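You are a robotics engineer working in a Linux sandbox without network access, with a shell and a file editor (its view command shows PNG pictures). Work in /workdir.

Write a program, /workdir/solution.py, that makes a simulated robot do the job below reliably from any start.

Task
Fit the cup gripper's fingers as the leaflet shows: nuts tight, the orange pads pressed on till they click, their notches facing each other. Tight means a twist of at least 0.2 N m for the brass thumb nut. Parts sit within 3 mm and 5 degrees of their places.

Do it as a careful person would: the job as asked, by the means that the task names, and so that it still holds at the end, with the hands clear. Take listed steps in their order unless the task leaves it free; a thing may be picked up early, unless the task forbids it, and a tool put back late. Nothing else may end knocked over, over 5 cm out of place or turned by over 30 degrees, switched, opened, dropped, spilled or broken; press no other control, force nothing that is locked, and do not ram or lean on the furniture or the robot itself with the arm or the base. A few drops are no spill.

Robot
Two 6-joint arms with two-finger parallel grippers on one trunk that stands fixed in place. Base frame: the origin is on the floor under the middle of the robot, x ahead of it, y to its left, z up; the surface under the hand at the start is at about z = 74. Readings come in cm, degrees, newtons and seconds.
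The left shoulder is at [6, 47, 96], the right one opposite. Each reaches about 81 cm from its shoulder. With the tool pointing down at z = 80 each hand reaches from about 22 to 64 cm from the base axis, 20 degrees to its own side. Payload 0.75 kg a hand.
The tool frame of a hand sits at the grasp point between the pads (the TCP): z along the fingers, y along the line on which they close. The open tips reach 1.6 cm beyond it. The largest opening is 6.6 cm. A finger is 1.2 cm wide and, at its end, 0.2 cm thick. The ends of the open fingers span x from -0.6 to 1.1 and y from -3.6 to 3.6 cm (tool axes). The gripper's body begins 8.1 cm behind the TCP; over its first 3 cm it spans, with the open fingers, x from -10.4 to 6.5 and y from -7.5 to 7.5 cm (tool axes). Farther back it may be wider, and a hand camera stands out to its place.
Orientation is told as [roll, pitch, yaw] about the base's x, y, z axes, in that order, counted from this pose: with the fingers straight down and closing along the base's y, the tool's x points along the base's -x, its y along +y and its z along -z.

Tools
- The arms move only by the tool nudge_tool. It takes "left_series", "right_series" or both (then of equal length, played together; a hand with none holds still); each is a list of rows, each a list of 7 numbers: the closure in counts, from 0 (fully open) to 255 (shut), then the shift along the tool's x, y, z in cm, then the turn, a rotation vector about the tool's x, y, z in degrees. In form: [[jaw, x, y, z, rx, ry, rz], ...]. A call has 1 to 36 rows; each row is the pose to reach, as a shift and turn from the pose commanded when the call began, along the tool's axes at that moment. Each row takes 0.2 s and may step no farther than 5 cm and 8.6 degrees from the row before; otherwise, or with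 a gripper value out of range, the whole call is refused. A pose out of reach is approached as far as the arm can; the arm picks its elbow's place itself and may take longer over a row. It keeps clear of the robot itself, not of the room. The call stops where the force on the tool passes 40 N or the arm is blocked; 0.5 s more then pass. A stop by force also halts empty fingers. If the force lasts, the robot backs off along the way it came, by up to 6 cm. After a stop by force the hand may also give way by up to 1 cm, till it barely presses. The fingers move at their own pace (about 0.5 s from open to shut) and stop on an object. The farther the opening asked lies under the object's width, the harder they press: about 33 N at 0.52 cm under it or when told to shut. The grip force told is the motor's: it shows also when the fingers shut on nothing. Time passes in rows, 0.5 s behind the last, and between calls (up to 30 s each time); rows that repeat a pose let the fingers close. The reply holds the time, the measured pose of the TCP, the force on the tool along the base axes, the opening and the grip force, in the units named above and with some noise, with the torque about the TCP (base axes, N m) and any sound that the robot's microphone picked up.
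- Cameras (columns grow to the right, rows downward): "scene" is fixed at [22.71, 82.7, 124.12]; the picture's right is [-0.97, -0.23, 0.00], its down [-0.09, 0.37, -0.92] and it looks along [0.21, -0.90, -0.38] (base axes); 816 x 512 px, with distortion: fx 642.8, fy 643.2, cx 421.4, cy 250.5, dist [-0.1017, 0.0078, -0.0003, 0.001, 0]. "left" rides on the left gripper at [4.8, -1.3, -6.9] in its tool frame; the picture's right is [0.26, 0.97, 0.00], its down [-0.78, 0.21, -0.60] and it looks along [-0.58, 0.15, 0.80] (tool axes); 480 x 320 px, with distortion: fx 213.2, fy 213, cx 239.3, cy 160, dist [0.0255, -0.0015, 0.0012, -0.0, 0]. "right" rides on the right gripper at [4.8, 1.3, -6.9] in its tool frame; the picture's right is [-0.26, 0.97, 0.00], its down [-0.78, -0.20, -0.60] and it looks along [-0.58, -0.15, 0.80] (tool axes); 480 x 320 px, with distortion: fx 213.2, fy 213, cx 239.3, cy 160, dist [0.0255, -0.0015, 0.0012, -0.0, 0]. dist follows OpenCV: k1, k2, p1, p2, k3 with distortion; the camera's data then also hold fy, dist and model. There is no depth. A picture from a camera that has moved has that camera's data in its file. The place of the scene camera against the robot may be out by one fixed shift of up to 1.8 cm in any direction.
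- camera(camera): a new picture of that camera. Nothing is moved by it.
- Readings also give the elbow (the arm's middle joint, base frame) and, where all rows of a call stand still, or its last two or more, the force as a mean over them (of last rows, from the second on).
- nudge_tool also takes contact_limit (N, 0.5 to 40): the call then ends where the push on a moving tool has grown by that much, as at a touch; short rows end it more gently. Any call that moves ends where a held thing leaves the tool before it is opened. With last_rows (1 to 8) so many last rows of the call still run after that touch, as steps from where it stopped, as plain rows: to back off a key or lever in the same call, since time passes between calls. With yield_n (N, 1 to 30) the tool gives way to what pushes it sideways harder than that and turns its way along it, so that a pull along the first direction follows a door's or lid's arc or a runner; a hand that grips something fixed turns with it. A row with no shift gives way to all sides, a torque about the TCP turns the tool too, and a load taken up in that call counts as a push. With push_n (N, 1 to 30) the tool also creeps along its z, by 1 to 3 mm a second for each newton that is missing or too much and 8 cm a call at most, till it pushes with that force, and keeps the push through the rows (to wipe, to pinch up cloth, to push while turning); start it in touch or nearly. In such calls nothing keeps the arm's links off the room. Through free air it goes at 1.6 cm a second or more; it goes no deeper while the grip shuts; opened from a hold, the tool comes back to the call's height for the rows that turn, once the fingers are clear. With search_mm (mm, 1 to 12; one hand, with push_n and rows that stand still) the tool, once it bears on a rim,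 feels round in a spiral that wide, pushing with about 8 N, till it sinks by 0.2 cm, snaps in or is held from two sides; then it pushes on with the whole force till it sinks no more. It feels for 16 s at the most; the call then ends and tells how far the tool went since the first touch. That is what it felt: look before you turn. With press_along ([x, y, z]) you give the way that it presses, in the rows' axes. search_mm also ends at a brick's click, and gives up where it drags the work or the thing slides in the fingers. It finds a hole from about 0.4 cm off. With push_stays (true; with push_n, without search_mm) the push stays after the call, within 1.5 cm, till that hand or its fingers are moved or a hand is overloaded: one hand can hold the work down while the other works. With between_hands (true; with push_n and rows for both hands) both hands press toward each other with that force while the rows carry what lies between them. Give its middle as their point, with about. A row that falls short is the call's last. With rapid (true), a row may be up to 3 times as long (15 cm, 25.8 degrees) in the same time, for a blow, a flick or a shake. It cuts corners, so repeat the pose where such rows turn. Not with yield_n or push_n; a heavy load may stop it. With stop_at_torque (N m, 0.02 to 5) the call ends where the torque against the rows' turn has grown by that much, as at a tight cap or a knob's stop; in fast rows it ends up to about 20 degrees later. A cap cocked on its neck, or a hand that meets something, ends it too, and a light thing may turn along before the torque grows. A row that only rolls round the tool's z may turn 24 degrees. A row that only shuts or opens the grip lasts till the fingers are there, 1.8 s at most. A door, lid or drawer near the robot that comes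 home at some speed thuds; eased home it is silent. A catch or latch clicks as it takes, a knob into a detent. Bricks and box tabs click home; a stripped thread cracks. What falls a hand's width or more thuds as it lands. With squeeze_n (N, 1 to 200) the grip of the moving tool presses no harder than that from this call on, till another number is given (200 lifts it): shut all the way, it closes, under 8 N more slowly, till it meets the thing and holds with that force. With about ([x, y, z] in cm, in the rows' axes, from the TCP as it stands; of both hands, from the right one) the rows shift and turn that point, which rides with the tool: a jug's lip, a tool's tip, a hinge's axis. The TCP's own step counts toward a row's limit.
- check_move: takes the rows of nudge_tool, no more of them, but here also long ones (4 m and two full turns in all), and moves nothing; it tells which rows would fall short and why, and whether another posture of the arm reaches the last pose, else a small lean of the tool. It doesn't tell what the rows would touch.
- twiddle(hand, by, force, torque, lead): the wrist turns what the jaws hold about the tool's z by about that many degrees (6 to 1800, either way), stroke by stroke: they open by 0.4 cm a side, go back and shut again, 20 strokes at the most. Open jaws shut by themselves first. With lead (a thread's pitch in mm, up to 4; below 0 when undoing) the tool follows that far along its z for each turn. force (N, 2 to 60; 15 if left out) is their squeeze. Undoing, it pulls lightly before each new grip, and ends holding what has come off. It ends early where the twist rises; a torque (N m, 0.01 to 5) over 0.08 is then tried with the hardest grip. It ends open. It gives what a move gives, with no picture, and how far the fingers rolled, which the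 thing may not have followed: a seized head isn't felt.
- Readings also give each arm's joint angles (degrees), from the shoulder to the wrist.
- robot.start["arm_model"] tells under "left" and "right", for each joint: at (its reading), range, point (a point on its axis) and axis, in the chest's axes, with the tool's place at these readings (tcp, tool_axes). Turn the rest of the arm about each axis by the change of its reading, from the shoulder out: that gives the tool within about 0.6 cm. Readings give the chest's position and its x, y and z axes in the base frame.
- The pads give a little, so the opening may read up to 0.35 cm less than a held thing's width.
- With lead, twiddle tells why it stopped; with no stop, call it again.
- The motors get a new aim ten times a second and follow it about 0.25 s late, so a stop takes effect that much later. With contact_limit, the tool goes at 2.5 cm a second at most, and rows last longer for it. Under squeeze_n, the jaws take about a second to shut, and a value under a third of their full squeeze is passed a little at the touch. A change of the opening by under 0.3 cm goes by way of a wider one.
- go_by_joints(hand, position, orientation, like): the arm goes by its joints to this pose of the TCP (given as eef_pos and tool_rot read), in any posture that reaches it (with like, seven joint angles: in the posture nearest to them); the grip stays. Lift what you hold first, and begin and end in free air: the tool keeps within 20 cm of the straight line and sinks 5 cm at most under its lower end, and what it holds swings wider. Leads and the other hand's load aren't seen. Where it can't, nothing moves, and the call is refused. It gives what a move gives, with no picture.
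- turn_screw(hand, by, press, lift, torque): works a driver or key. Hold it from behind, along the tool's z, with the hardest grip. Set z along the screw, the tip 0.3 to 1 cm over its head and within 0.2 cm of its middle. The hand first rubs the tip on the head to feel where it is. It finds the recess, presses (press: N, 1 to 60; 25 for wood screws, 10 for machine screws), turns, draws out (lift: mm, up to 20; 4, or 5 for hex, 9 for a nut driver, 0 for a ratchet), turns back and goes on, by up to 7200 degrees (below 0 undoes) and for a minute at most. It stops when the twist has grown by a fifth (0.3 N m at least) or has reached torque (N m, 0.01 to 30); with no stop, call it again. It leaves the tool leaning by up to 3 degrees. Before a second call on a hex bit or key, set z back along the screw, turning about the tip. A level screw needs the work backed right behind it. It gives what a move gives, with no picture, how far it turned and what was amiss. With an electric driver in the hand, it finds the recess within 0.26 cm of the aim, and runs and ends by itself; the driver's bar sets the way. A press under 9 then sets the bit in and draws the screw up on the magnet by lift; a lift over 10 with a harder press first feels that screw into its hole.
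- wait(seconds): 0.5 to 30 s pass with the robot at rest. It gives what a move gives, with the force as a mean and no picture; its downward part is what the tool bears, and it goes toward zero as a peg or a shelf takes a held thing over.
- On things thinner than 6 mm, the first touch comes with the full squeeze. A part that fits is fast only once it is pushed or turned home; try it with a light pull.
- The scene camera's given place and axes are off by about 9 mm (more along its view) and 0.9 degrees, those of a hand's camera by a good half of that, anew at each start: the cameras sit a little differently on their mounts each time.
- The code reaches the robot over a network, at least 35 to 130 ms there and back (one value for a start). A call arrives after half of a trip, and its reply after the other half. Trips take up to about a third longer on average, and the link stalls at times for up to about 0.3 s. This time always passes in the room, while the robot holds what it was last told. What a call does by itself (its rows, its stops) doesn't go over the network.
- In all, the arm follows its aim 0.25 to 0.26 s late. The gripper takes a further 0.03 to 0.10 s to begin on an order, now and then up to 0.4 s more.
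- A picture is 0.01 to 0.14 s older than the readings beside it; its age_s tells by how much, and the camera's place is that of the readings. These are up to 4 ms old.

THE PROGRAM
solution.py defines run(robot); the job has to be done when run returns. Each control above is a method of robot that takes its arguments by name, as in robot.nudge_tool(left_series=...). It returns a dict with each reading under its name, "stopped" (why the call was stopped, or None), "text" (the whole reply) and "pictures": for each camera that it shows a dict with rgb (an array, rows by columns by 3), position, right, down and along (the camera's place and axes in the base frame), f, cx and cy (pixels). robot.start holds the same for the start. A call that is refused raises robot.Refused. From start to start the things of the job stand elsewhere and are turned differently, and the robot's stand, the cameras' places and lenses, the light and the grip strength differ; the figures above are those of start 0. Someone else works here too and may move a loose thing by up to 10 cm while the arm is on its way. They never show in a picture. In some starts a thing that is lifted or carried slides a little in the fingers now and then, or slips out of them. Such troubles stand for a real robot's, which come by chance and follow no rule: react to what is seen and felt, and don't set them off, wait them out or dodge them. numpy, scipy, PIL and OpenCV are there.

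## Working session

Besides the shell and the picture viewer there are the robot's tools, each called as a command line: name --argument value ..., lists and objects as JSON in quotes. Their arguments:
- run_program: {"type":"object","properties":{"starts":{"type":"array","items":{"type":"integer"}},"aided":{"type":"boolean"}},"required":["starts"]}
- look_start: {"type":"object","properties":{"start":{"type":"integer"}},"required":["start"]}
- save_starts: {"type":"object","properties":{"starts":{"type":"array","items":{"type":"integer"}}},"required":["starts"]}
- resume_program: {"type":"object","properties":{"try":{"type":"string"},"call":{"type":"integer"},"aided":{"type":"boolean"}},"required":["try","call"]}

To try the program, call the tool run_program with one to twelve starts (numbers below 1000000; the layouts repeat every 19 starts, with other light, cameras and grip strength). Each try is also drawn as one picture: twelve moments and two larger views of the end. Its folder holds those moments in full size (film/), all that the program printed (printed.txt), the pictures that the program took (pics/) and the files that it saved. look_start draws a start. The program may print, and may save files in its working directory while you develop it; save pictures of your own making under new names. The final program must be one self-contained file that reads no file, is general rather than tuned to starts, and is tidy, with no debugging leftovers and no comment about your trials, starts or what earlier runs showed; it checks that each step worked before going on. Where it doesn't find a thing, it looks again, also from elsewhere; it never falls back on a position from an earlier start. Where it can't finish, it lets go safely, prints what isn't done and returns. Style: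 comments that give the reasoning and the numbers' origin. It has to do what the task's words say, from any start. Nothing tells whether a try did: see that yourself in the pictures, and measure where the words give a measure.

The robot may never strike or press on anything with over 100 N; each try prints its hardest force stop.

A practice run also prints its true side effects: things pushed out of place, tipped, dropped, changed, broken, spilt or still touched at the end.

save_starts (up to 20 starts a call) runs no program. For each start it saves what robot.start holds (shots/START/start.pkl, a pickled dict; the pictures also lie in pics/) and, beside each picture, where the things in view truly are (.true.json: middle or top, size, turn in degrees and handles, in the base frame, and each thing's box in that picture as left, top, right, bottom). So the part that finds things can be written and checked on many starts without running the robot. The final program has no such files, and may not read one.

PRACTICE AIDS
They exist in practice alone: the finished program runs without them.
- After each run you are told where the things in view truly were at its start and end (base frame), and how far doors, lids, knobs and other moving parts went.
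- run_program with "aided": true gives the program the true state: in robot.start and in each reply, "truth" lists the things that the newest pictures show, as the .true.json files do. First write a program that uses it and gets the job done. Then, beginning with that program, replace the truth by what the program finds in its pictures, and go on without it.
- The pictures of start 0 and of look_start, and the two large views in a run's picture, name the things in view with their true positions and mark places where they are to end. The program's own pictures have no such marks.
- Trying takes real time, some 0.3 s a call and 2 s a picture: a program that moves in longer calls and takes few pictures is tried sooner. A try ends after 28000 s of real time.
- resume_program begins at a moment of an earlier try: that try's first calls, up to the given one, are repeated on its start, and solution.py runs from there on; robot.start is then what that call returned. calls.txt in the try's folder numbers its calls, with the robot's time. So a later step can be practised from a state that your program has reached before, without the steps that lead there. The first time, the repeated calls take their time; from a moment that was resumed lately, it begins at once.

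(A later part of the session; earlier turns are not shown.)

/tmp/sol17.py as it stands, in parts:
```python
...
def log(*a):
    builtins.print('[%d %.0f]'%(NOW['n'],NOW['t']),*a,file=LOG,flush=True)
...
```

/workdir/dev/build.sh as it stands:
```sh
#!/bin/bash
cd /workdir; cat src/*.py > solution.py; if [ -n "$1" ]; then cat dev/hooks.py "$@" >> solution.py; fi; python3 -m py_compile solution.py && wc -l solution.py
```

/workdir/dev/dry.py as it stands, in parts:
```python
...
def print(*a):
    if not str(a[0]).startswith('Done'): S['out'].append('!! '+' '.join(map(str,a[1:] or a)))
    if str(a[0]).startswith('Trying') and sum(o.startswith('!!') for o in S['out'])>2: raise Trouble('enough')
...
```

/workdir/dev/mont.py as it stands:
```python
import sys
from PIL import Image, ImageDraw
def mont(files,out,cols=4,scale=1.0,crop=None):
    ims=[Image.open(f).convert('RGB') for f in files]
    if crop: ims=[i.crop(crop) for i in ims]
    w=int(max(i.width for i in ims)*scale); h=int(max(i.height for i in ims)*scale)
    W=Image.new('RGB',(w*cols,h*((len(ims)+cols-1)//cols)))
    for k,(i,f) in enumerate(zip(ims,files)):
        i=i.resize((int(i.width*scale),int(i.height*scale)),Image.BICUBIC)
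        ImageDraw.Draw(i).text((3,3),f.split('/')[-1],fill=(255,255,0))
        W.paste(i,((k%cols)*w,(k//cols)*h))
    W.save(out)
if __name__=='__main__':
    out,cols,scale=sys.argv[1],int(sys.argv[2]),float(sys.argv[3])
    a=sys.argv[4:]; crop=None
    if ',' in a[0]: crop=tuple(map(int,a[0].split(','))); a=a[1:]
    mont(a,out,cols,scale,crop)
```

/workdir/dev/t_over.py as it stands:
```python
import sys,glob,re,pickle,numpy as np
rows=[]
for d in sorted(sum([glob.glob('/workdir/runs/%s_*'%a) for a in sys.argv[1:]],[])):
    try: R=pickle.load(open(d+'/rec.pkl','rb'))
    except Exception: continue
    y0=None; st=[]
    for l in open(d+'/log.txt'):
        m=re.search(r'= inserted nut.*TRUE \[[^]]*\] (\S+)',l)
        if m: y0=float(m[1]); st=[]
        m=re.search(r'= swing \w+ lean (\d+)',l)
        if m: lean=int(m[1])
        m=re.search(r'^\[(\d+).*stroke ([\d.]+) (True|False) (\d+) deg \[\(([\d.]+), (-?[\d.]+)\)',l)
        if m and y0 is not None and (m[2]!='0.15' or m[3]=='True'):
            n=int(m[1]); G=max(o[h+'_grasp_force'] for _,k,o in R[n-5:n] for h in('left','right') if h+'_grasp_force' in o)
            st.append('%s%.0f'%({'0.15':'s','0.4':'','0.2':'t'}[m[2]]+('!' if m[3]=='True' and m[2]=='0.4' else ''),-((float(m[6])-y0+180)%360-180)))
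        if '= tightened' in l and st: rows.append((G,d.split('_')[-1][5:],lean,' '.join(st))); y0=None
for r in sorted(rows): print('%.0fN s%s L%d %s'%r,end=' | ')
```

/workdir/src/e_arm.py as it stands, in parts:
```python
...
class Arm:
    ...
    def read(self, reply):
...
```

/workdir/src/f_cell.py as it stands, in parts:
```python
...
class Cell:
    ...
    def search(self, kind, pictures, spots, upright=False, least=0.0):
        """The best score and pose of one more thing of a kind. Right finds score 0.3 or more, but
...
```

View /tmp/a.png

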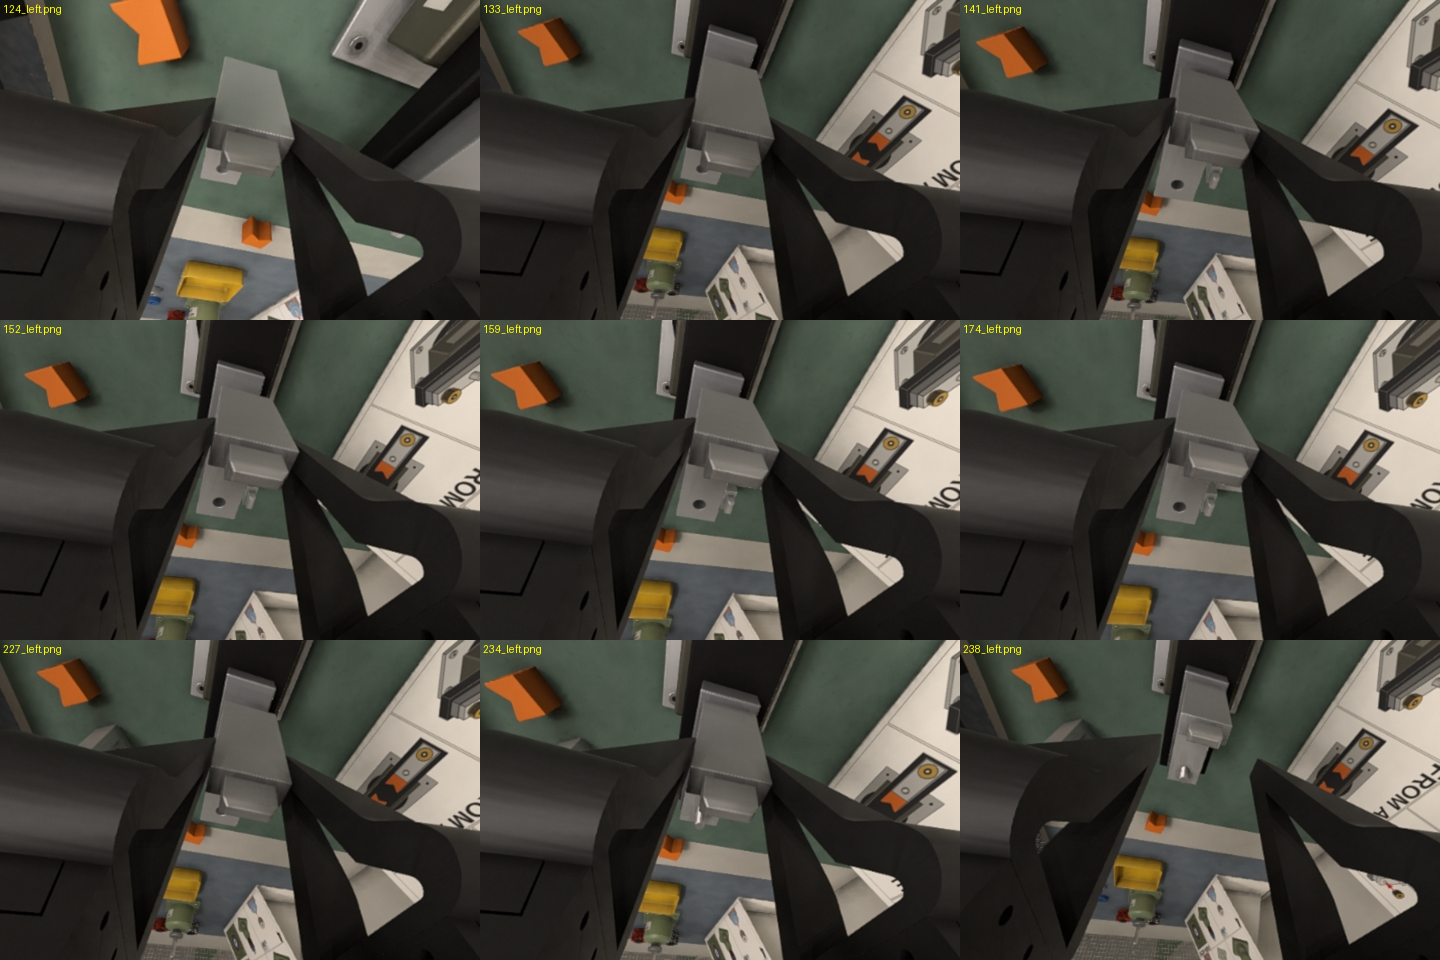

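View /tmp/b.png

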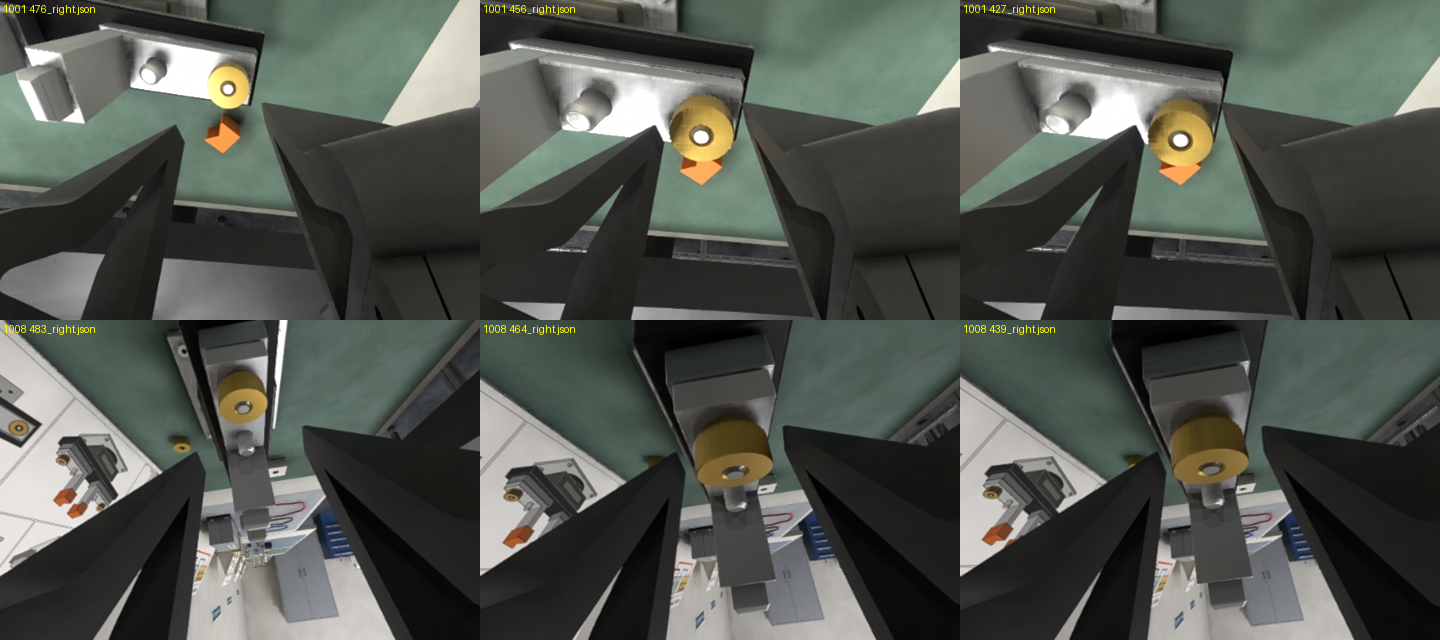

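```bash
cd /workdir && P=runs/031_start1008/pics; python3 dev/mont.py /tmp/a.png 5 2 180,20,320,230 $P/{129,133,141,144,148,152,159,168,174,234}_left.png
```

```text
(no output)
```

View /tmp/a.png

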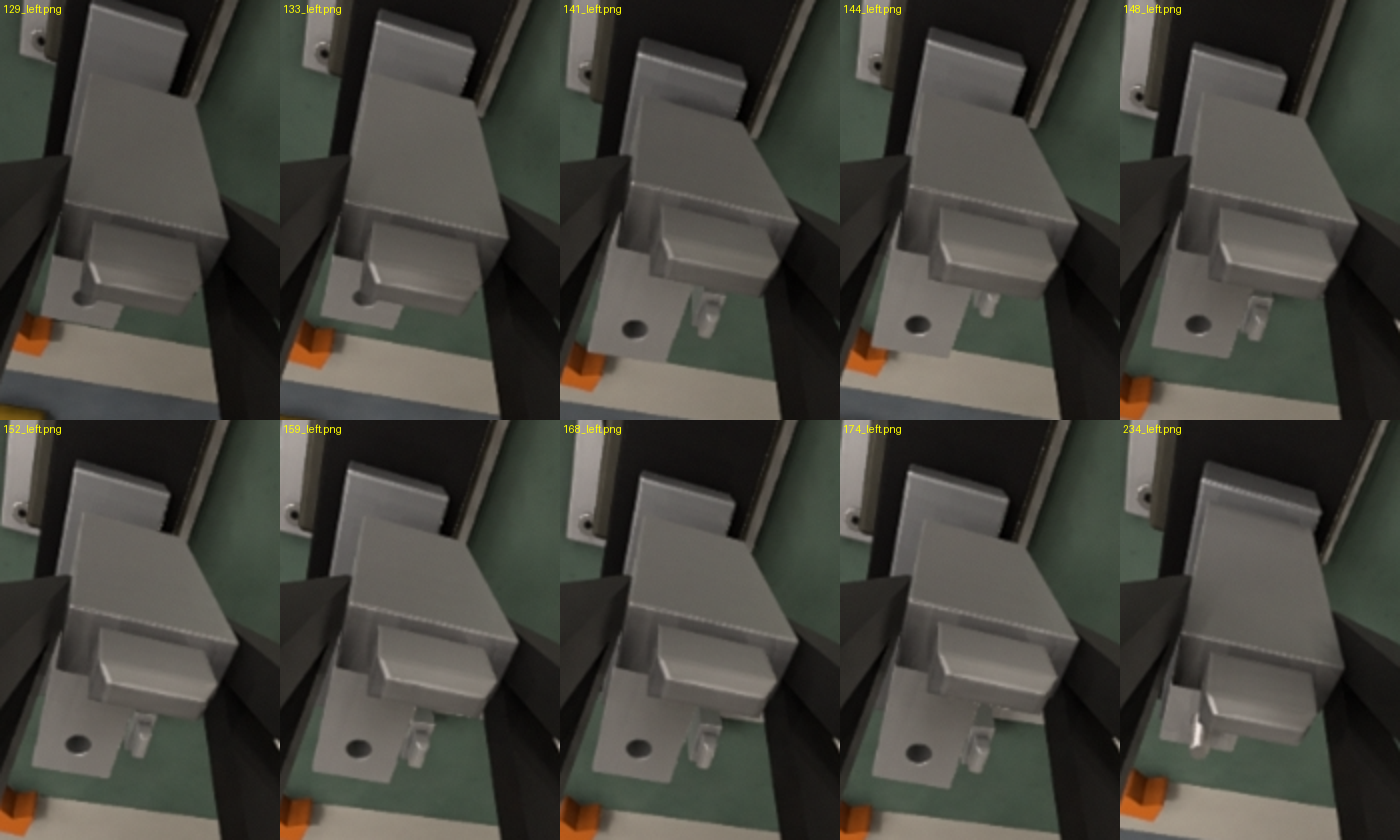

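```bash
cd /workdir && dev/build.sh dev/none.py
```

```text
2125 solution.py
```

run_program --starts '[1008,74,75,76,77,78,79,80,81,82]' --aided true

```text
start 1008: the program ran to its end; ended at 966 s after 596 calls; force stops 0; side effects: none; picture: runs/032_start1008/film.png
truly, at the start (base frame, cm): steel dowel middle [42.4, -2.5, 76.2], turned -83.0 degrees; gripper finger middle [34.4, -1.5, 78.0], turned -86.0 degrees; steel dowel middle [32.6, 32.9, 76.2], turned 15.0 degrees; gripper finger middle [54.6, -3.7, 78.0], turned 2.0 degrees; brass thumb nut middle [54.9, 21.1, 74.8], turned -117.0 degrees; finger pad middle [43.3, -19.6, 75.5], turned -100.0 degrees; brass thumb nut middle [36.9, 28.3, 74.8], turned 177.0 degrees; finger pad middle [27.6, 3.0, 75.5], turned 29.0 degrees; dowel block middle [41.8, 34.5, 75.1], turned -90.0 degrees; leaflet middle [71.7, 14.6, 87.3], turned -89.0 degrees
truly, at the end (base frame, cm): gripper finger middle [45.3, 5.2, 88.0], turned -91.0 degrees; steel dowel middle [45.3, 19.2, 84.6], turned 18.0 degrees; gripper finger middle [45.3, 20.7, 88.0], turned 90.0 degrees; brass thumb nut middle [45.3, 24.0, 86.0], turned 154.0 degrees; finger pad middle [45.3, 16.1, 92.1], turned 90.0 degrees; brass thumb nut middle [45.3, 2.0, 86.0], turned 77.0 degrees; finger pad middle [45.3, 9.8, 92.1], turned -90.0 degrees; scrap tray middle [41.3, -43.0, 75.6], turned -90.0 degrees; dowel block middle [41.8, 34.5, 75.1], turned -90.0 degrees
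Done: dowels and fingers seated, nuts tightened, pads clicked on.

start 74: the program ran to its end; ended at 820 s after 558 calls; force stops 0; side effects: none; picture: runs/032_start74/film.png
truly, at the start (base frame, cm): steel dowel middle [38.7, 6.1, 76.2], turned 154.0 degrees; gripper finger middle [28.5, -11.7, 78.0], turned 114.0 degrees; steel dowel middle [44.4, 28.2, 76.2], turned 72.0 degrees; gripper finger middle [26.9, 15.1, 78.0], turned -169.0 degrees; brass thumb nut middle [33.1, -1.3, 74.8], turned 179.0 degrees; finger pad middle [45.5, -26.3, 75.5], turned -66.0 degrees; brass thumb nut middle [25.8, -24.1, 74.8], turned -124.0 degrees; finger pad middle [58.7, 21.6, 75.5], turned -173.0 degrees; dowel block middle [41.8, 14.5, 75.1], turned -90.0 degrees; leaflet middle [70.1, -12.1, 87.3], turned -85.0 degrees; red coupler middle [44.4, 46.5, 74.9], turned 0.0 degrees
truly, at the end (base frame, cm): steel dowel middle [45.3, -13.2, 84.6], turned -84.0 degrees; gripper finger middle [45.4, -14.7, 88.0], turned -90.0 degrees; steel dowel middle [45.3, -0.8, 84.6], turned 9.0 degrees; gripper finger middle [45.2, 0.8, 88.0], turned 90.0 degrees; brass thumb nut middle [45.3, 4.0, 86.0], turned 177.0 degrees; finger pad middle [45.4, -10.1, 92.1], turned -90.0 degrees; brass thumb nut middle [45.3, -18.0, 86.0], turned -94.0 degrees; finger pad middle [45.2, -3.7, 92.1], turned 90.0 degrees; red coupler middle [44.4, 46.5, 74.9], turned 0.0 degrees; scrap tray middle [41.3, -63.0, 75.6], turned -90.0 degrees
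Trying again, since the pad has come loose again
Done: dowels and fingers seated, nuts tightened, pads clicked on.

start 75: the program ran to its end; ended at 1813 s after 1063 calls; force stops 0; side effects: none; picture: runs/032_start75/film.png
truly, at the start (base frame, cm): steel dowel middle [36.1, 12.3, 76.2], turned -112.0 degrees; gripper finger middle [44.0, 7.1, 78.0], turned -47.0 degrees; steel dowel middle [46.5, -4.2, 76.2], turned 125.0 degrees; gripper finger middle [63.7, 30.3, 78.0], turned 154.0 degrees; brass thumb nut middle [49.5, -20.1, 74.8], turned 10.0 degrees; finger pad middle [42.6, -9.1, 75.5], turned 130.0 degrees; brass thumb nut middle [38.2, -17.8, 74.8], turned -133.0 degrees; finger pad middle [32.4, -2.1, 75.5], turned -141.0 degrees; dowel block middle [51.8, 24.5, 75.1], turned -90.0 degrees
truly, at the end (base frame, cm): steel dowel middle [55.3, 9.2, 84.6], turned -79.0 degrees; gripper finger middle [55.3, -4.8, 88.0], turned -90.0 degrees; steel dowel middle [55.3, -3.2, 84.6], turned 136.0 degrees; gripper finger middle [55.4, 10.8, 88.0], turned 90.0 degrees; brass thumb nut middle [55.3, -8.0, 86.0], turned -99.0 degrees; finger pad middle [55.3, 6.2, 92.1], turned 90.0 degrees; brass thumb nut middle [55.3, 14.0, 86.0], turned 130.0 degrees; finger pad middle [55.3, -0.2, 92.1], turned -89.0 degrees; scrap tray middle [51.3, -53.0, 75.6], turned -90.0 degrees; red coupler middle [54.4, 56.5, 74.9], turned 0.0 degrees
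Trying again, since the nut is not in the fingers as it was
Trying again, since stopped in row 1 (right hand): the held thing left the tool; the commanded pose is now the measured one
Trying again, since stopped in row 3 (right hand): the held thing left the tool; the commanded pose is now the measured one
Trying again, since the nut has slipped out
Done: dowels and fingers seated, nuts tightened, pads clicked on.

start 76: the program ran to its end; ended at 1080 s after 656 calls; force stops 0; side effects: none; picture: runs/032_start76/film.png
truly, at the start (base frame, cm): steel dowel middle [56.5, 24.5, 76.2], turned 107.0 degrees; gripper finger middle [35.0, 27.6, 78.0], turned 105.0 degrees; steel dowel middle [28.2, 16.4, 76.2], turned -146.0 degrees; gripper finger middle [31.1, -4.3, 78.0], turned 0.0 degrees; brass thumb nut middle [41.1, -18.3, 74.8], turned 63.0 degrees; finger pad middle [41.5, 10.9, 75.5], turned -42.0 degrees; brass thumb nut middle [49.0, -19.9, 74.8], turned 39.0 degrees; finger pad middle [60.4, 6.0, 75.5], turned 147.0 degrees; dowel block middle [46.8, 19.5, 75.1], turned -90.0 degrees
truly, at the end (base frame, cm): steel dowel middle [50.3, 4.2, 84.6], turned 84.0 degrees; gripper finger middle [50.3, 5.7, 88.0], turned 91.0 degrees; steel dowel middle [50.3, -8.2, 84.6], turned -78.0 degrees; gripper finger middle [50.2, -9.7, 88.0], turned -90.0 degrees; brass thumb nut middle [50.3, -13.0, 86.0], turned -3.0 degrees; finger pad middle [50.2, -5.1, 92.1], turned -91.0 degrees; brass thumb nut middle [50.3, 9.0, 86.0], turned -52.0 degrees; finger pad middle [50.4, 1.1, 92.1], turned 90.0 degrees; scrap tray middle [46.3, -58.0, 75.6], turned -90.0 degrees
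Trying again, since the dowel doesn't go on
Trying again, since the pad is not where it was
Done: dowels and fingers seated, nuts tightened, pads clicked on.

start 77: the program ran to its end; ended at 1066 s after 680 calls; force stops 0; side effects: none; picture: runs/032_start77/film.png
truly, at the start (base frame, cm): steel dowel middle [42.4, -2.5, 76.2], turned -83.0 degrees; gripper finger middle [34.4, -1.5, 78.0], turned -86.0 degrees; steel dowel middle [32.6, 32.9, 76.2], turned 15.0 degrees; gripper finger middle [54.6, -3.7, 78.0], turned 2.0 degrees; brass thumb nut middle [54.9, 21.1, 74.8], turned -117.0 degrees; finger pad middle [43.3, -19.6, 75.5], turned -100.0 degrees; brass thumb nut middle [36.9, 28.3, 74.8], turned 177.0 degrees; finger pad middle [27.6, 3.0, 75.5], turned 29.0 degrees; dowel block middle [41.8, 34.5, 75.1], turned -90.0 degrees
truly, at the end (base frame, cm): gripper finger middle [45.2, 5.3, 88.0], turned -91.0 degrees; steel dowel middle [45.3, 19.2, 84.6], turned 14.0 degrees; gripper finger middle [45.4, 20.8, 88.0], turned 90.0 degrees; brass thumb nut middle [45.3, 24.0, 86.0], turned 152.0 degrees; finger pad middle [45.4, 16.2, 92.1], turned 90.0 degrees; brass thumb nut middle [45.3, 2.0, 86.0], turned -145.0 degrees; finger pad middle [45.3, 9.9, 92.1], turned -90.0 degrees; scrap tray middle [41.3, -43.0, 75.6], turned -90.0 degrees; dowel block middle [41.8, 34.5, 75.1], turned -90.0 degrees
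Trying again, since the finger doesn't go on
Done: dowels and fingers seated, nuts tightened, pads clicked on.

start 78: the program ran to its end; ended at 782 s after 492 calls; force stops 0; side effects: none; picture: runs/032_start78/film.png
truly, at the start (base frame, cm): steel dowel middle [36.4, -5.5, 76.2], turned 74.0 degrees; gripper finger middle [31.0, -27.3, 78.0], turned -179.0 degrees; steel dowel middle [37.6, 6.4, 74.6], turned -96.0 degrees; gripper finger middle [50.2, -20.3, 78.0], turned -49.0 degrees; brass thumb nut middle [30.7, -4.7, 74.8], turned 110.0 degrees; finger pad middle [38.2, -15.9, 75.5], turned -131.0 degrees; finger pad middle [32.2, 15.2, 75.5], turned 101.0 degrees; dowel block middle [41.8, 19.5, 75.1], turned -90.0 degrees; leaflet middle [69.0, -9.2, 87.3], turned -89.0 degrees
truly, at the end (base frame, cm): steel dowel middle [45.3, -8.2, 84.6], turned 58.0 degrees; gripper finger middle [45.3, 5.8, 88.0], turned 90.0 degrees; steel dowel middle [45.3, 4.2, 84.6], turned 57.0 degrees; gripper finger middle [45.2, -9.8, 88.0], turned -90.0 degrees; brass thumb nut middle [45.3, 9.0, 86.0], turned 112.0 degrees; finger pad middle [45.3, -5.3, 92.1], turned -90.0 degrees; brass thumb nut middle [45.3, -13.0, 86.0], turned -83.0 degrees; finger pad middle [45.3, 1.2, 92.1], turned 90.0 degrees; scrap tray middle [41.3, -58.0, 75.6], turned -90.0 degrees
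Done: dowels and fingers seated, nuts tightened, pads clicked on.

start 79: the program ran to its end; ended at 855 s after 541 calls; force stops 0; side effects: none; picture: runs/032_start79/film.png
truly, at the start (base frame, cm): steel dowel middle [43.5, -15.0, 76.2], turned -140.0 degrees; gripper finger middle [45.8, -33.4, 78.0], turned -29.0 degrees; steel dowel middle [59.6, 26.3, 76.2], turned -134.0 degrees; gripper finger middle [35.6, -20.2, 78.0], turned 1.0 degrees; brass thumb nut middle [34.5, -11.7, 74.8], turned 47.0 degrees; finger pad middle [36.2, 4.7, 75.5], turned -119.0 degrees; brass thumb nut middle [27.6, -12.0, 74.8], turned -100.0 degrees; finger pad middle [39.0, 10.9, 75.5], turned 139.0 degrees; dowel block middle [46.8, 19.5, 75.1], turned -90.0 degrees
truly, at the end (base frame, cm): gripper finger middle [50.3, -9.8, 88.0], turned -90.0 degrees; steel dowel middle [50.3, 4.2, 84.6], turned -164.0 degrees; gripper finger middle [50.4, 5.8, 88.0], turned 91.0 degrees; brass thumb nut middle [50.3, -13.0, 86.0], turned 15.0 degrees; finger pad middle [50.3, -5.2, 92.1], turned -90.0 degrees; brass thumb nut middle [50.3, 9.0, 86.0], turned -101.0 degrees; finger pad middle [50.4, 1.2, 92.1], turned 90.0 degrees; scrap tray middle [46.3, -58.0, 75.6], turned -90.0 degrees
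Trying again, since the pad has come loose again
Done: dowels and fingers seated, nuts tightened, pads clicked on.

start 80: the program ran to its end; ended at 1004 s after 588 calls; force stops 0; side effects: none; picture: runs/032_start80/film.png
truly, at the start (base frame, cm): steel dowel middle [26.7, 33.2, 76.2], turned -94.0 degrees; gripper finger middle [39.3, -11.8, 78.0], turned -129.0 degrees; steel dowel middle [61.7, 24.0, 76.2], turned 64.0 degrees; gripper finger middle [40.2, -24.6, 78.0], turned 156.0 degrees; brass thumb nut middle [58.8, -17.9, 74.8], turned 161.0 degrees; finger pad middle [58.2, -4.0, 75.5], turned -123.0 degrees; brass thumb nut middle [34.9, 7.3, 74.8], turned 176.0 degrees; finger pad middle [35.9, 2.6, 75.5], turned -93.0 degrees; dowel block middle [46.8, 29.5, 75.1], turned -90.0 degrees
truly, at the end (base frame, cm): steel dowel middle [50.3, 14.2, 84.6], turned -81.0 degrees; gripper finger middle [50.2, 0.3, 88.0], turned -90.0 degrees; steel dowel middle [50.3, 1.8, 84.6], turned 34.0 degrees; gripper finger middle [50.3, 15.7, 88.0], turned 90.0 degrees; brass thumb nut middle [50.3, -3.0, 86.0], turned 161.0 degrees; finger pad middle [50.2, 4.8, 92.1], turned -90.0 degrees; brass thumb nut middle [50.3, 19.0, 86.0], turned 161.0 degrees; finger pad middle [50.3, 11.2, 92.1], turned 90.0 degrees; scrap tray middle [46.3, -48.0, 75.6], turned -90.0 degrees; red coupler middle [49.4, 61.5, 74.9], turned 0.0 degrees; dowel block middle [46.8, 29.5, 75.1], turned -90.0 degrees
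Trying again, since something may have been moved
Done: dowels and fingers seated, nuts tightened, pads clicked on.

start 81: the program ran to its end; ended at 1074 s after 640 calls; force stops 0; side effects: none; picture: runs/032_start81/film.png
truly, at the start (base frame, cm): steel dowel middle [42.5, 0.7, 76.2], turned -48.0 degrees; gripper finger middle [44.7, -19.5, 78.0], turned -85.0 degrees; steel dowel middle [41.9, 4.0, 76.2], turned -118.0 degrees; gripper finger middle [60.8, -28.0, 78.0], turned -91.0 degrees; brass thumb nut middle [55.7, -31.3, 74.8], turned -13.0 degrees; finger pad middle [54.1, -39.4, 75.5], turned -71.0 degrees; brass thumb nut middle [43.0, -5.9, 74.8], turned 170.0 degrees; finger pad middle [47.8, 1.5, 75.5], turned -89.0 degrees; dowel block middle [51.8, 9.5, 75.1], turned -90.0 degrees; leaflet middle [81.3, -12.0, 87.3], turned -89.0 degrees; red coupler middle [54.4, 41.5, 74.9], turned 0.0 degrees
truly, at the end (base frame, cm): steel dowel middle [55.3, -18.2, 84.6], turned -66.0 degrees; gripper finger middle [55.4, -4.3, 88.0], turned 90.0 degrees; gripper finger middle [55.4, -19.8, 88.0], turned -90.0 degrees; brass thumb nut middle [55.3, -1.0, 86.0], turned -99.0 degrees; finger pad middle [55.4, -15.2, 92.1], turned -90.0 degrees; brass thumb nut middle [55.3, -23.0, 86.0], turned 132.0 degrees; finger pad middle [55.4, -8.9, 92.1], turned 91.0 degrees; red coupler middle [54.4, 41.5, 74.9], turned 0.0 degrees
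Done: dowels and fingers seated, nuts tightened, pads clicked on.

start 82: the program ran to its end; ended at 970 s after 576 calls; force stops 0; side effects: none; picture: runs/032_start82/film.png
truly, at the start (base frame, cm): steel dowel middle [41.2, 20.0, 76.2], turned -120.0 degrees; gripper finger middle [36.7, -19.1, 78.0], turned -118.0 degrees; steel dowel middle [62.2, 30.8, 76.2], turned 44.0 degrees; gripper finger middle [39.4, 11.5, 78.0], turned -38.0 degrees; brass thumb nut middle [55.8, 17.9, 74.8], turned 15.0 degrees; finger pad middle [44.8, -6.2, 75.5], turned -113.0 degrees; brass thumb nut middle [48.8, -28.0, 74.8], turned 163.0 degrees; finger pad middle [41.6, 32.2, 75.5], turned -45.0 degrees; dowel block middle [51.8, 24.5, 75.1], turned -90.0 degrees
truly, at the end (base frame, cm): gripper finger middle [55.2, -4.8, 88.0], turned -90.0 degrees; steel dowel middle [55.3, 9.2, 84.6], turned 11.0 degrees; gripper finger middle [55.3, 10.8, 88.0], turned 90.0 degrees; brass thumb nut middle [55.3, 14.0, 86.0], turned -40.0 degrees; finger pad middle [55.2, -0.2, 92.1], turned -90.0 degrees; brass thumb nut middle [55.3, -8.0, 86.0], turned -142.0 degrees; finger pad middle [55.2, 6.3, 92.1], turned 90.0 degrees; scrap tray middle [51.3, -53.0, 75.6], turned -90.0 degrees; red coupler middle [54.4, 56.5, 74.9], turned 0.0 degrees
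Done: dowels and fingers seated, nuts tightened, pads clicked on.
```

```bash
cd /workdir && tail -3 solution.py | cut -c1-120 && python3 dev/audit.py 032 && python3 dev/t_over.py 032
```

```text
    except BaseException: log(traceback.format_exc()); builtins.print(traceback.format_exc()[-300:])
    finally: pickle.dump(REC,open('rec.pkl','wb')); log('real %.0f s cpu %.0f s mem %d'%(time.time()-T0,time.process_tim

start1008 snaps 2 other [] nuts ['TFFFFT -7', 'TFFFFT -1'] Fmax 15 grip 24 real 1305 s cpu 143 s mem 243
start74 snaps 4 other ['pop', 'pop'] nuts ['TFFTFT -18', 'TFFFFT -6'] Fmax 16 grip 34 real 1120 s cpu 135 s mem 244
start75 snaps 2 other [] nuts ['TFFFFT -11', 'TFFFFT -6'] Fmax 16 grip 33 real 2312 s cpu 473 s mem 267
start76 snaps 2 other [] nuts ['TFFFFT -8', 'TFFFFT -2'] Fmax 15 grip 23 real 1416 s cpu 175 s mem 250
start77 snaps 2 other [] nuts ['TFTTFT -8', 'TFTFFT -11'] Fmax 16 grip 34 real 1401 s cpu 150 s mem 229
start78 snaps 2 other [] nuts ['TFFFFT -1', 'TFFFFT -5'] Fmax 12 grip 22 real 1079 s cpu 135 s mem 247
start79 snaps 4 other ['pop', 'pop'] nuts ['TFFFFT -1', 'TFFFFT -1'] Fmax 13 grip 23 real 1124 s cpu 125 s mem 249
start80 snaps 2 other [] nuts ['TTFFFT -5', 'TFFFFT -13'] Fmax 15 grip 30 real 1381 s cpu 168 s mem 261
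start81 snaps 2 other [] nuts ['TTFTTT -2', 'TFFFFT -2'] Fmax 14 grip 34 real 1335 s cpu 132 s mem 258
start82 snaps 2 other [] nuts ['TFFFFT -2', 'TFFFFT -1'] Fmax 13 grip 24 real 1250 s cpu 122 s mem 244
21N s78 L0 s12 16 16 16 16 t17 | 21N s78 L0 s16 17 17 17 17 t17 | 22N s79 L0 s17 17 17 17 18 t18 | 22N s76 L0 s17 18 18 18 19 t19 | 22N s76 L23 s27 35 35 35 35 t35 | 22N s79 L15 s17 18 18 18 18 t18 | 23N s1008 L0 s13 13 13 14 14 t14 | 23N s82 L15 s31 31 32 32 32 t32 | 23N s1008 L30 s26 33 33 33 33 t33 | 23N s82 L30 s16 18 18 18 18 t18 | 29N s80 L8 s24 36 36 36 37 t37 | 29N s80 L38 s16 !21 21 21 22 t21 | 32N s75 L30 s10 20 20 21 21 t21 | 32N s75 L15 s30 35 36 36 36 t36 | 33N s74 L0 s31 36 37 37 37 t37 | 33N s74 L8 s3 17 21 !21 21 t21 | 33N s77 L30 s14 21 !21 !21 22 t22 | 33N s81 L45 s19 !20 21 !21 !21 t21 | 33N s77 L0 s10 20 !20 21 21 t21 | 33N s81 L0 s18 20 20 20 20 t20 | 
```

```bash
cd /workdir && for s in 74 79; do echo == $s; grep -n -B22 -A3 "come loose" runs/032_start$s/log.txt | grep -v "pic " | sed -E 's/ +/ /g' | cut -c1-190 | tail -22; done
```

```text
== 74
637-[485 723] held pad left [44.89 -3.46 94.37] [ 0.2 -0.1 90.1] TRUE [45.2, -3.6, 94.4] 90.0 1 in hand [ 0.59 -0.01 1.61] [ 0.49 0. -0.87]
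638-[486 724] nudge l 1 [44.89, -2.84, 94.82] F [-4.0, 4.4, -0.6] M [0.01, -0.02, 0.04] w 3.32
640-[487 724] held pad left [44.73 -3.38 93.63] [ 0.6 -0.3 89.8] TRUE [45.1, -3.5, 93.6] 89.0 1 in hand [ 0.59 -0.01 1.61] [ 0.49 -0. -0.87]
641-[488 725] nudge l 1 [44.93, -2.9, 94.86] F [6.7, -6.0, 0.2] M [0.01, 0.04, -0.04] w 3.32
643-[489 725] held pad left [44.84 -3.46 93.71] [ 0.3 -0. 89.9] TRUE [45.2, -3.6, 93.7] 89.0 1 in hand [ 0.59 -0.01 1.62] [ 0.49 -0. -0.87]
644-[490 726] nudge l 1 [44.96, -2.99, 95.02] F [-0.6, 0.6, -4.3] M [-0.05, -0.05, -0.05] w 3.32
646-[491 726] held pad left [44.88 -3.56 93.87] [-0.3 -0. 89.9] TRUE [45.2, -3.7, 93.9] 89.0 1 in hand [ 0.6 -0.01 1.61] [ 0.49 -0. -0.87]
647-[491 726] slide from [0.04 1.87 0.44]
648-[492 728] nudge l 3 [44.95, -2.95, 94.11] F [-5.5, 4.4, -0.1] M [-0.11, -0.11, 0.07] w 3.32
649-[493 729] nudge l 3 [44.96, -2.98, 93.35] F [3.2, -3.2, 4.1] M [0.03, 0.05, 0.01] w 3.32
650-[494 730] nudge l 3 [44.98, -3.0, 93.23] F [1.7, 0.5, 5.4] M [0.06, 0.08, 0.1] w 3.32 heard: snap
651-[494 730] slid to [0.14 0.17 0.58]
653-[495 730] held pad left [44.87 -3.6 92.11] [-0.2 0.5 89.7] TRUE [45.2, -3.7, 92.1] 89.0 0 in hand [ 0.58 -0. 1.62] [ 0.49 -0. -0.87]
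654-[496 732] nudge l 3 [44.99, -2.99, 93.21] F [2.6, 0.5, 11.6] M [0.27, 0.15, 0.05] w 3.32
655-[497 734] nudge l 2 [44.88, -2.91, 93.11] F [-3.3, 4.1, -1.1] M [-0.1, -0.02, -0.05] w 4.63 heard: pop
656-[498 736] nudge l 6 [44.85, -0.41, 98.4] F [0.5, -0.8, -3.4] M [-0.08, -0.01, 0.0] w 4.63
658:[499 736] !! Trying again, since the pad has come loose again
659-[499 736] !! at insert < g < advance < g < work
660-[499 736] == advance pad cpu 126
661-[499 736] = pick right pad [44.89 -3.6 92.07] [ 0.1 -0.4 89.1] TRUE [45.2, -3.7, 92.1] 89.0 0 cost 0.9 pinch [0.3 0. 1.8] 3.4 lean 15 skew 0 station None
== 79
656-[495 792] = insert pad [50.52 -4.7 90.52]
657-[496 796] nudge r 14 [50.55, -7.76, 99.55] F [-8.0, -5.3, -2.9] M [-0.04, -0.02, -0.04] w 3.31
659-[497 796] held pad right [50.82 -6.57 98.18] [ 0.3 -0.2 -90.3] TRUE [50.5, -7.1, 98.2] -91.0 1 in hand [ 0.19 -0. 1.41] [-0.38 0. -0.92]
660-[498 798] nudge r 6 [50.1, -6.04, 95.5] F [-7.8, -5.4, -1.1] M [-0.08, 0.01, -0.03] w 3.31
662-[499 798] held pad right [50.36 -4.86 94.07] [ -0.9 -1. -89.8] TRUE [50.1, -5.4, 94.2] -91.0 1 in hand [ 0.18 -0. 1.42] [-0.39 0. -0.92]
663-[500 799] nudge r 1 [50.31, -5.81, 95.51] F [9.3, 6.5, 2.2] M [-0.04, 0.06, -0.06] w 3.31
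665-[501 799] held pad right [50.59 -4.63 94.1 ] [ -0.1 -0.3 -90. ] TRUE [50.3, -5.2, 94.2] -91.0 0 in hand [ 0.18 -0. 1.43] [-0.39 0. -0.92]
666-[501 799] slide from [0.08 2.08 0.21]
667-[502 801] nudge r 3 [50.21, -5.82, 94.79] F [10.0, 6.8, 0.0] M [-0.11, 0.05, -0.06] w 3.31
668-[503 802] nudge r 3 [50.22, -5.84, 94.5] F [7.3, 5.6, 0.8] M [-0.03, 0.04, -0.02] w 3.31
669-[504 804] nudge r 3 [50.18, -5.82, 93.89] F [2.0, 1.4, 1.4] M [-0.05, 0.0, 0.02] w 3.31
670-[505 805] nudge r 3 [50.24, -5.82, 93.47] F [3.7, -0.7, 8.5] M [-0.27, 0.26, 0.07] w 3.31 heard: snap
671-[505 805] slid to [0.07 0.01 0.13]
673-[506 805] held pad right [50.54 -4.63 92. ] [ -0.2 -0.3 -89.9] TRUE [50.3, -5.2, 92.1] -91.0 0 in hand [ 0.17 -0. 1.43] [-0.39 -0. -0.92]
674-[507 806] nudge r 3 [50.22, -5.82, 93.46] F [0.2, -2.7, 7.8] M [-0.22, 0.11, -0.27] w 3.31
675-[508 808] nudge r 2 [50.29, -5.79, 93.5] F [0.5, 0.7, -0.4] M [0.01, -0.07, -0.01] w 4.63 heard: pop
676-[509 810] nudge r 6 [50.18, -7.62, 99.29] F [2.0, 1.2, -1.7] M [0.0, -0.1, 0.05] w 4.63
678:[510 810] !! Trying again, since the pad has come loose again
679-[510 810] !! at insert < g < advance < g < work
680-[510 810] == advance pad cpu 114
681-[510 810] = pick right pad [50.53 -4.65 92.09] [ -0.1 -0.1 -89.5] TRUE [50.3, -5.2, 92.2] -90.0 0 cost 1.5 pinch [0.3 0. 1.8] 3.4 lean 30 skew 0 station None
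```

```bash
cd /workdir && n=$(grep -n "doesn't go on" runs/032_start77/log.txt | cut -d: -f1); m=$(head -$n runs/032_start77/log.txt | grep -n "= pick" | tail -1 | cut -d: -f1); sed -n "${m},${n}p" runs/032_start77/log.txt | sed -E 's/ +/ /g; s/\[ /[/g; s/ M \[[^]]*\]//; s/held finger //' | cut -c1-170 | head -75
```

```text
[88 176] = pick left finger [35.14 -1.22 77.99] [0.1 -0.3 -86.1] TRUE [34.4, -1.5, 78.0] -86.0 0 cost 0.2 pinch [-4.17 0. 5.3 ] 3.2 lean 8 skew 0 station None
[89 180] nudge l 9 [34.76, 3.95, 85.29] F [-2.4, 3.3, 0.8] w 6.59
[90 180] pic l bo:130/0.72/1.3/1.0 FI:166/0.90/1.8/1.1
[91 181] nudge l 2 [34.61, 4.08, 85.14] F [-4.0, 4.6, -0.3] w 4.52
[92 182] nudge l 2 [34.57, 3.99, 83.29] F [-2.9, 5.6, 0.5] w 4.52
[93 182] pic l bo:104/0.78/0.7/1.8 FI:186/0.92/2.0/0.4
[94 184] nudge l 5 [34.81, 3.26, 80.6] F [-1.8, 3.4, 0.9] w 4.52
[95 184] pic l bo:54/0.78/0.8/0.6 FI:187/0.91/0.5/1.0
[96 185] nudge l 2 [34.82, 3.17, 80.59] F [-0.6, 2.9, 2.0] w 3.15
[97 186] nudge l 3 [34.67, 3.36, 82.48] F [0.4, 1.0, -5.1] w 3.13
[98 188] nudge l 3 [34.5, 3.7, 85.24] F [-1.0, 0.0, -4.7] w 3.13
[99 188] pic l bo:134/0.83/0.8/0.7 FI:202/0.85/2.3/2.7
[99 188] left [35.01 -0.68 82.69] [-0.9 0.5 -86.4] TRUE [34.3, -1.0, 82.7] -87.0 1 in hand [-3.59 -0.07 2.94] [-0.14 0.01 -0.99]
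[99 188] = insert finger [46.07 5.49 83.95]
[100 190] nudge l 9 [45.86, 10.43, 98.88] F [-7.6, 6.2, -5.0] w 3.17
[101 190] pic l bo:139/0.96/0.7/0.7 FI:204/0.83/0.8/0.8
[101 190] left [46.38 6.17 96.32] [-0.3 0.3 -89.8] TRUE [45.6, 5.9, 96.3] -90.0 0 in hand [-3.59 -0.08 2.94] [-0.14 0.01 -0.99]
[102 192] nudge l 6 [45.57, 9.77, 95.0] F [0.6, 0.5, -0.8] w 3.16
[103 192] pic l bo:136/1.00/0.5/1.4 FI:202/0.83/0.8/0.5 FI:203/0.82/9.8/0.7
[103 192] left [46.1 5.47 92.43] [-0.2 -0.2 -90.3] TRUE [45.3, 5.2, 92.4] -90.0 0 in hand [-3.59 -0.09 2.94] [-0.14 0.01 -0.99]
[104 194] nudge l 1 [45.7, 9.82, 94.28] F [7.9, -7.2, -0.9] w 3.16
[105 194] pic l bo:143/0.99/0.3/0.4 FI:201/0.82/0.8/0.3 FI:204/0.85/9.8/0.2
[105 194] left [46.23 5.5 91.74] [0. -0.1 -90. ] TRUE [45.4, 5.2, 91.7] -90.0 0 in hand [-3.59 -0.08 2.94] [-0.14 0.01 -0.99]
[106 196] nudge l 1 [45.66, 9.87, 94.28] F [4.6, -3.2, -1.3] w 3.16
[107 196] pic l bo:142/0.99/0.2/1.0 FI:201/0.83/0.8/0.1
[107 196] left [46.21 5.55 91.75] [-0. -0. -89.9] TRUE [45.4, 5.3, 91.7] -90.0 0 in hand [-3.59 -0.09 2.94] [-0.14 0.01 -0.99]
[108 198] nudge l 1 [45.65, 9.88, 94.3] F [3.3, -2.0, -2.0] w 3.16
[109 198] pic l bo:143/0.99/0.2/0.8 FI:202/0.83/0.8/0.1 FI:204/0.84/9.8/0.1
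[109 198] left [46.22 5.57 91.77] [-0.1 -0. -89.5] TRUE [45.4, 5.3, 91.7] -90.0 0 in hand [-3.59 -0.09 2.94] [-0.14 0.01 -0.99]
[109 198] slide from [0.17 3.82 0.36]
[110 200] nudge l 3 [45.64, 9.74, 93.61] F [2.0, -0.4, 0.7] w 3.16
[111 201] nudge l 3 [45.73, 9.61, 93.33] F [-0.1, 1.6, 6.9] w 3.16
[112 202] nudge l 3 [45.73, 9.64, 93.3] F [4.1, -3.3, 10.6] w 3.16
[113 208] nudge l 25 [45.65, 9.72, 93.3] F [2.4, -3.1, -0.4] w 3.16
[114 214] nudge l 25 [45.75, 9.63, 93.29] F [6.5, -5.6, 3.1] w 3.16
[114 214] slid to [0.33 2.89 0.95]
[115 214] pic l bo:149/0.99/0.4/0.3 FI:203/0.87/0.8/2.1
[115 214] left [46.33 5.27 90.86] [0.7 -1.2 -89.8] TRUE [45.6, 5.0, 90.9] -90.0 2 in hand [-3.61 -0.08 2.92] [-0.13 0.01 -0.99]
[116 215] nudge l 3 [45.84, 9.61, 94.65] F [-0.5, 0.5, -3.0] w 3.16
[117 215] pic l bo:149/0.99/0.4/0.5 FI:203/0.84/0.8/0.7
[117 215] left [46.43 5.27 92.2 ] [0.6 -1.2 -89.7] TRUE [45.6, 5.0, 92.2] -90.0 2 in hand [-3.61 -0.08 2.91] [-0.13 0.01 -0.99]
[118 216] nudge l 1 [45.72, 9.74, 94.85] F [-7.0, 6.3, -3.5] w 3.16
[119 216] pic l bo:151/0.99/0.3/0.4 FI:203/0.83/0.8/0.5 FI:205/0.82/9.8/0.4
[119 216] left [46.3 5.43 92.29] [-0. -0.3 -89.7] TRUE [45.5, 5.2, 92.3] -90.0 1 in hand [-3.61 -0.07 2.9 ] [-0.12 0.01 -0.99]
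[120 218] nudge l 1 [45.78, 9.69, 94.69] F [6.1, -6.1, -0.7] w 3.16
[121 218] pic l bo:148/0.99/0.2/1.1 FI:203/0.85/0.8/0.2
[121 218] left [46.34 5.38 92.2 ] [0.2 -0.4 -89.8] TRUE [45.6, 5.1, 92.2] -90.0 1 in hand [-3.61 -0.07 2.9 ] [-0.12 0.01 -0.99]
[122 219] nudge l 1 [45.58, 9.86, 94.02] F [7.8, -6.2, -1.0] w 3.16
[123 219] pic l bo:141/1.00/0.3/1.4 FI:202/0.83/0.8/0.4
[123 219] left [46.16 5.57 91.49] [-0.1 -0. -89.8] TRUE [45.4, 5.3, 91.5] -90.0 0 in hand [-3.61 -0.07 2.9 ] [-0.12 0.01 -0.99]
[124 221] nudge l 1 [45.57, 9.94, 94.18] F [0.9, -1.0, -4.0] w 3.16
[125 221] pic l bo:139/1.00/0.2/1.8 FI:205/0.84/0.8/0.3
[125 221] left [46.11 5.63 91.67] [-0.1 0.1 -89.9] TRUE [45.3, 5.3, 91.7] -90.0 0 in hand [-3.61 -0.07 2.89] [-0.12 0.01 -0.99]
[125 221] slide from [0.14 3.72 0.16]
[126 222] nudge l 3 [45.6, 9.78, 93.48] F [1.8, -1.3, 0.0] w 3.16
[127 223] nudge l 3 [45.64, 9.88, 93.09] F [2.3, -0.4, 8.9] w 3.16
[128 225] nudge l 3 [45.65, 10.09, 92.77] F [-1.6, 3.6, 6.9] w 3.16
[129 226] nudge l 3 [45.69, 10.22, 92.45] F [-1.5, 3.8, 9.1] w 3.15
[130 227] nudge l 3 [45.69, 10.38, 92.21] F [-2.0, 5.7, 9.0] w 3.15
[131 232] nudge l 25 [45.72, 10.39, 92.16] F [-1.7, 3.2, 2.2] w 3.15
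[132 238] nudge l 25 [45.76, 10.44, 92.06] F [3.6, -1.0, 4.1] w 3.15
[132 238] slid to [0.66 1.58 0.3 ]
[133 238] pic l bo:154/0.90/0.5/0.4 FI:206/0.41/0.8/3.5 FI:205/0.52/9.8/1.2 FI:253/0.89/17.3/0.8
[133 238] left [46.25 6.06 90.32] [-0.5 -10.3 -90.6] TRUE [45.5, 5.8, 90.3] -91.0 10 in hand [-3.8 -0.14 2.12] [0.05 0.03 -1. ]
[134 242] nudge l 4 [45.6, 10.52, 93.74] F [0.7, 0.8, -4.2] w 3.15
[135 242] pic l bo:154/1.00/0.4/0.8 FI:252/0.81/0.9/0.4 FI:252/0.81/10.0/0.3
[135 242] left [46.09 6.13 91.99] [-0.8 -10.1 -90.4] TRUE [45.3, 5.9, 92.0] -91.0 10 in hand [-3.8 -0.14 2.12] [0.05 0.03 -1. ]
[136 245] nudge l 2 [45.4, 9.4, 94.77] F [-8.8, 7.6, -3.8] w 3.15
[137 245] pic l bo:165/0.99/0.5/0.5 FI:253/0.88/0.8/0.3
[137 245] left [45.94 5.32 92.37] [-0.2 -0.4 -89.9] TRUE [45.1, 5.1, 92.4] -90.0 1 in hand [-3.8 -0.14 2.13] [0.05 0.03 -1. ]
[138 246] nudge l 1 [45.75, 9.59, 94.35] F [2.8, -1.8, 0.8] w 3.15
[139 246] pic l bo:168/1.00/0.3/0.4 FI:247/0.89/0.8/0.4
[139 246] left [46.33 5.5 91.95] [0.3 -0.4 -89.9] TRUE [45.5, 5.2, 91.9] -90.0 1 in hand [-3.8 -0.14 2.12] [0.05 0.03 -1. ]
[140 247] nudge l 1 [45.66, 9.79, 94.09] F [-4.6, 4.8, -2.3] w 3.15
[141 247] pic l bo:168/1.00/0.3/1.0 FI:251/0.86/0.8/0.1
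```

```bash
cd /workdir && cat > dev/t_ins.py <<'E'
# per insertion: attempts, stirs, end offsets
import sys,glob,re,collections
S=collections.defaultdict(collections.Counter); odd=[]
for d in sorted(sum([glob.glob('/workdir/runs/%s_*'%a) for a in sys.argv[1:]],[])):
    try: L=open(d+'/log.txt').read().split('\n')
    except Exception: continue
    cur=None
    for l in L:
        m=re.search(r'^\[(\d+).*= insert (\w+)',l)
        if m: cur=dict(k=m[2],n=m[1],a=[],inn=False)
        if not cur: continue
        if 'slide from' in l: cur['a'].append(''); cur['inn']=True
        elif 'slid to' in l: cur['inn']=False; cur['a'][-1]+='%.1f/%.1f'%tuple(map(float,re.findall(r'-?\d+\.\d*',l.split('slid to')[1])[:2]))
        elif cur['inn'] and re.search(r'nudge \w 2\d',l): cur['a'][-1]+='s'
        if '= inserted' in l or '!! Trying' in l:
            ok='= inserted' in l; key=(len(cur['a']),sum(a.count('s') for a in cur['a'])>0,ok); S[cur['k']][key]+=1
            if len(cur['a'])>1 or not ok: odd.append('%s@%s %s %s %s'%(d.split('/')[-1],cur['n'],cur['k'],cur['a'],'' if ok else l.split('since')[1][:35]))
            cur=None
for k,c in S.items(): print(k,sorted(c.items()))
print('\n'.join(odd))
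E
python3 dev/t_ins.py 024 027 028 029 030 032
```

```text
dowel [((1, False, True), 74), ((1, True, True), 10), ((2, True, True), 2), ((3, True, False), 1)]
finger [((0, False, False), 1), ((1, False, True), 62), ((1, True, True), 16), ((2, True, True), 8), ((3, True, False), 1)]
nut [((1, False, True), 68), ((1, True, True), 10), ((2, True, True), 2)]
pad [((1, False, False), 2), ((1, False, True), 66), ((1, True, True), 19)]
024_start0@104 finger []  stopped in row 1 (left hand): the 
024_start15@42 dowel ['ss0.4/1.5', 's0.1/-0.0'] 
024_start15@149 finger ['ss0.5/3.5', '0.1/-0.0'] 
024_start8@126 finger ['ss0.3/2.8', '0.1/0.1'] 
028_start39@46 dowel ['ss0.1/1.8', 's0.1/0.2'] 
029_start47@106 finger ['ss0.4/2.7', '0.1/0.0'] 
030_start60@106 finger ['ss0.2/2.9', 'ss0.1/0.1'] 
030_start64@396 nut ['ss0.5/1.6', 's0.2/0.8'] 
030_start65@148 finger ['ss0.4/2.7', 's0.1/0.2'] 
030_start65@198 nut ['ss0.3/1.8', '0.1/1.0'] 
032_start1008@100 finger ['ss0.2/2.9', '0.1/0.1'] 
032_start74@480 pad ['0.1/0.2']  the pad has come loose again
032_start76@75 dowel ['ss0.2/1.5', 'ss0.2/1.5', 'ss0.2/1.5']  the dowel doesn't go on
032_start77@99 finger ['ss0.3/2.9', 'ss0.7/1.6', 'ss0.3/2.9']  the finger doesn't go on
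032_start77@170 finger ['ss0.6/1.5', '0.1/0.2'] 
032_start78@103 finger ['ss0.2/2.9', '0.0/0.1'] 
032_start79@495 pad ['0.1/0.0']  the pad has come loose again
```

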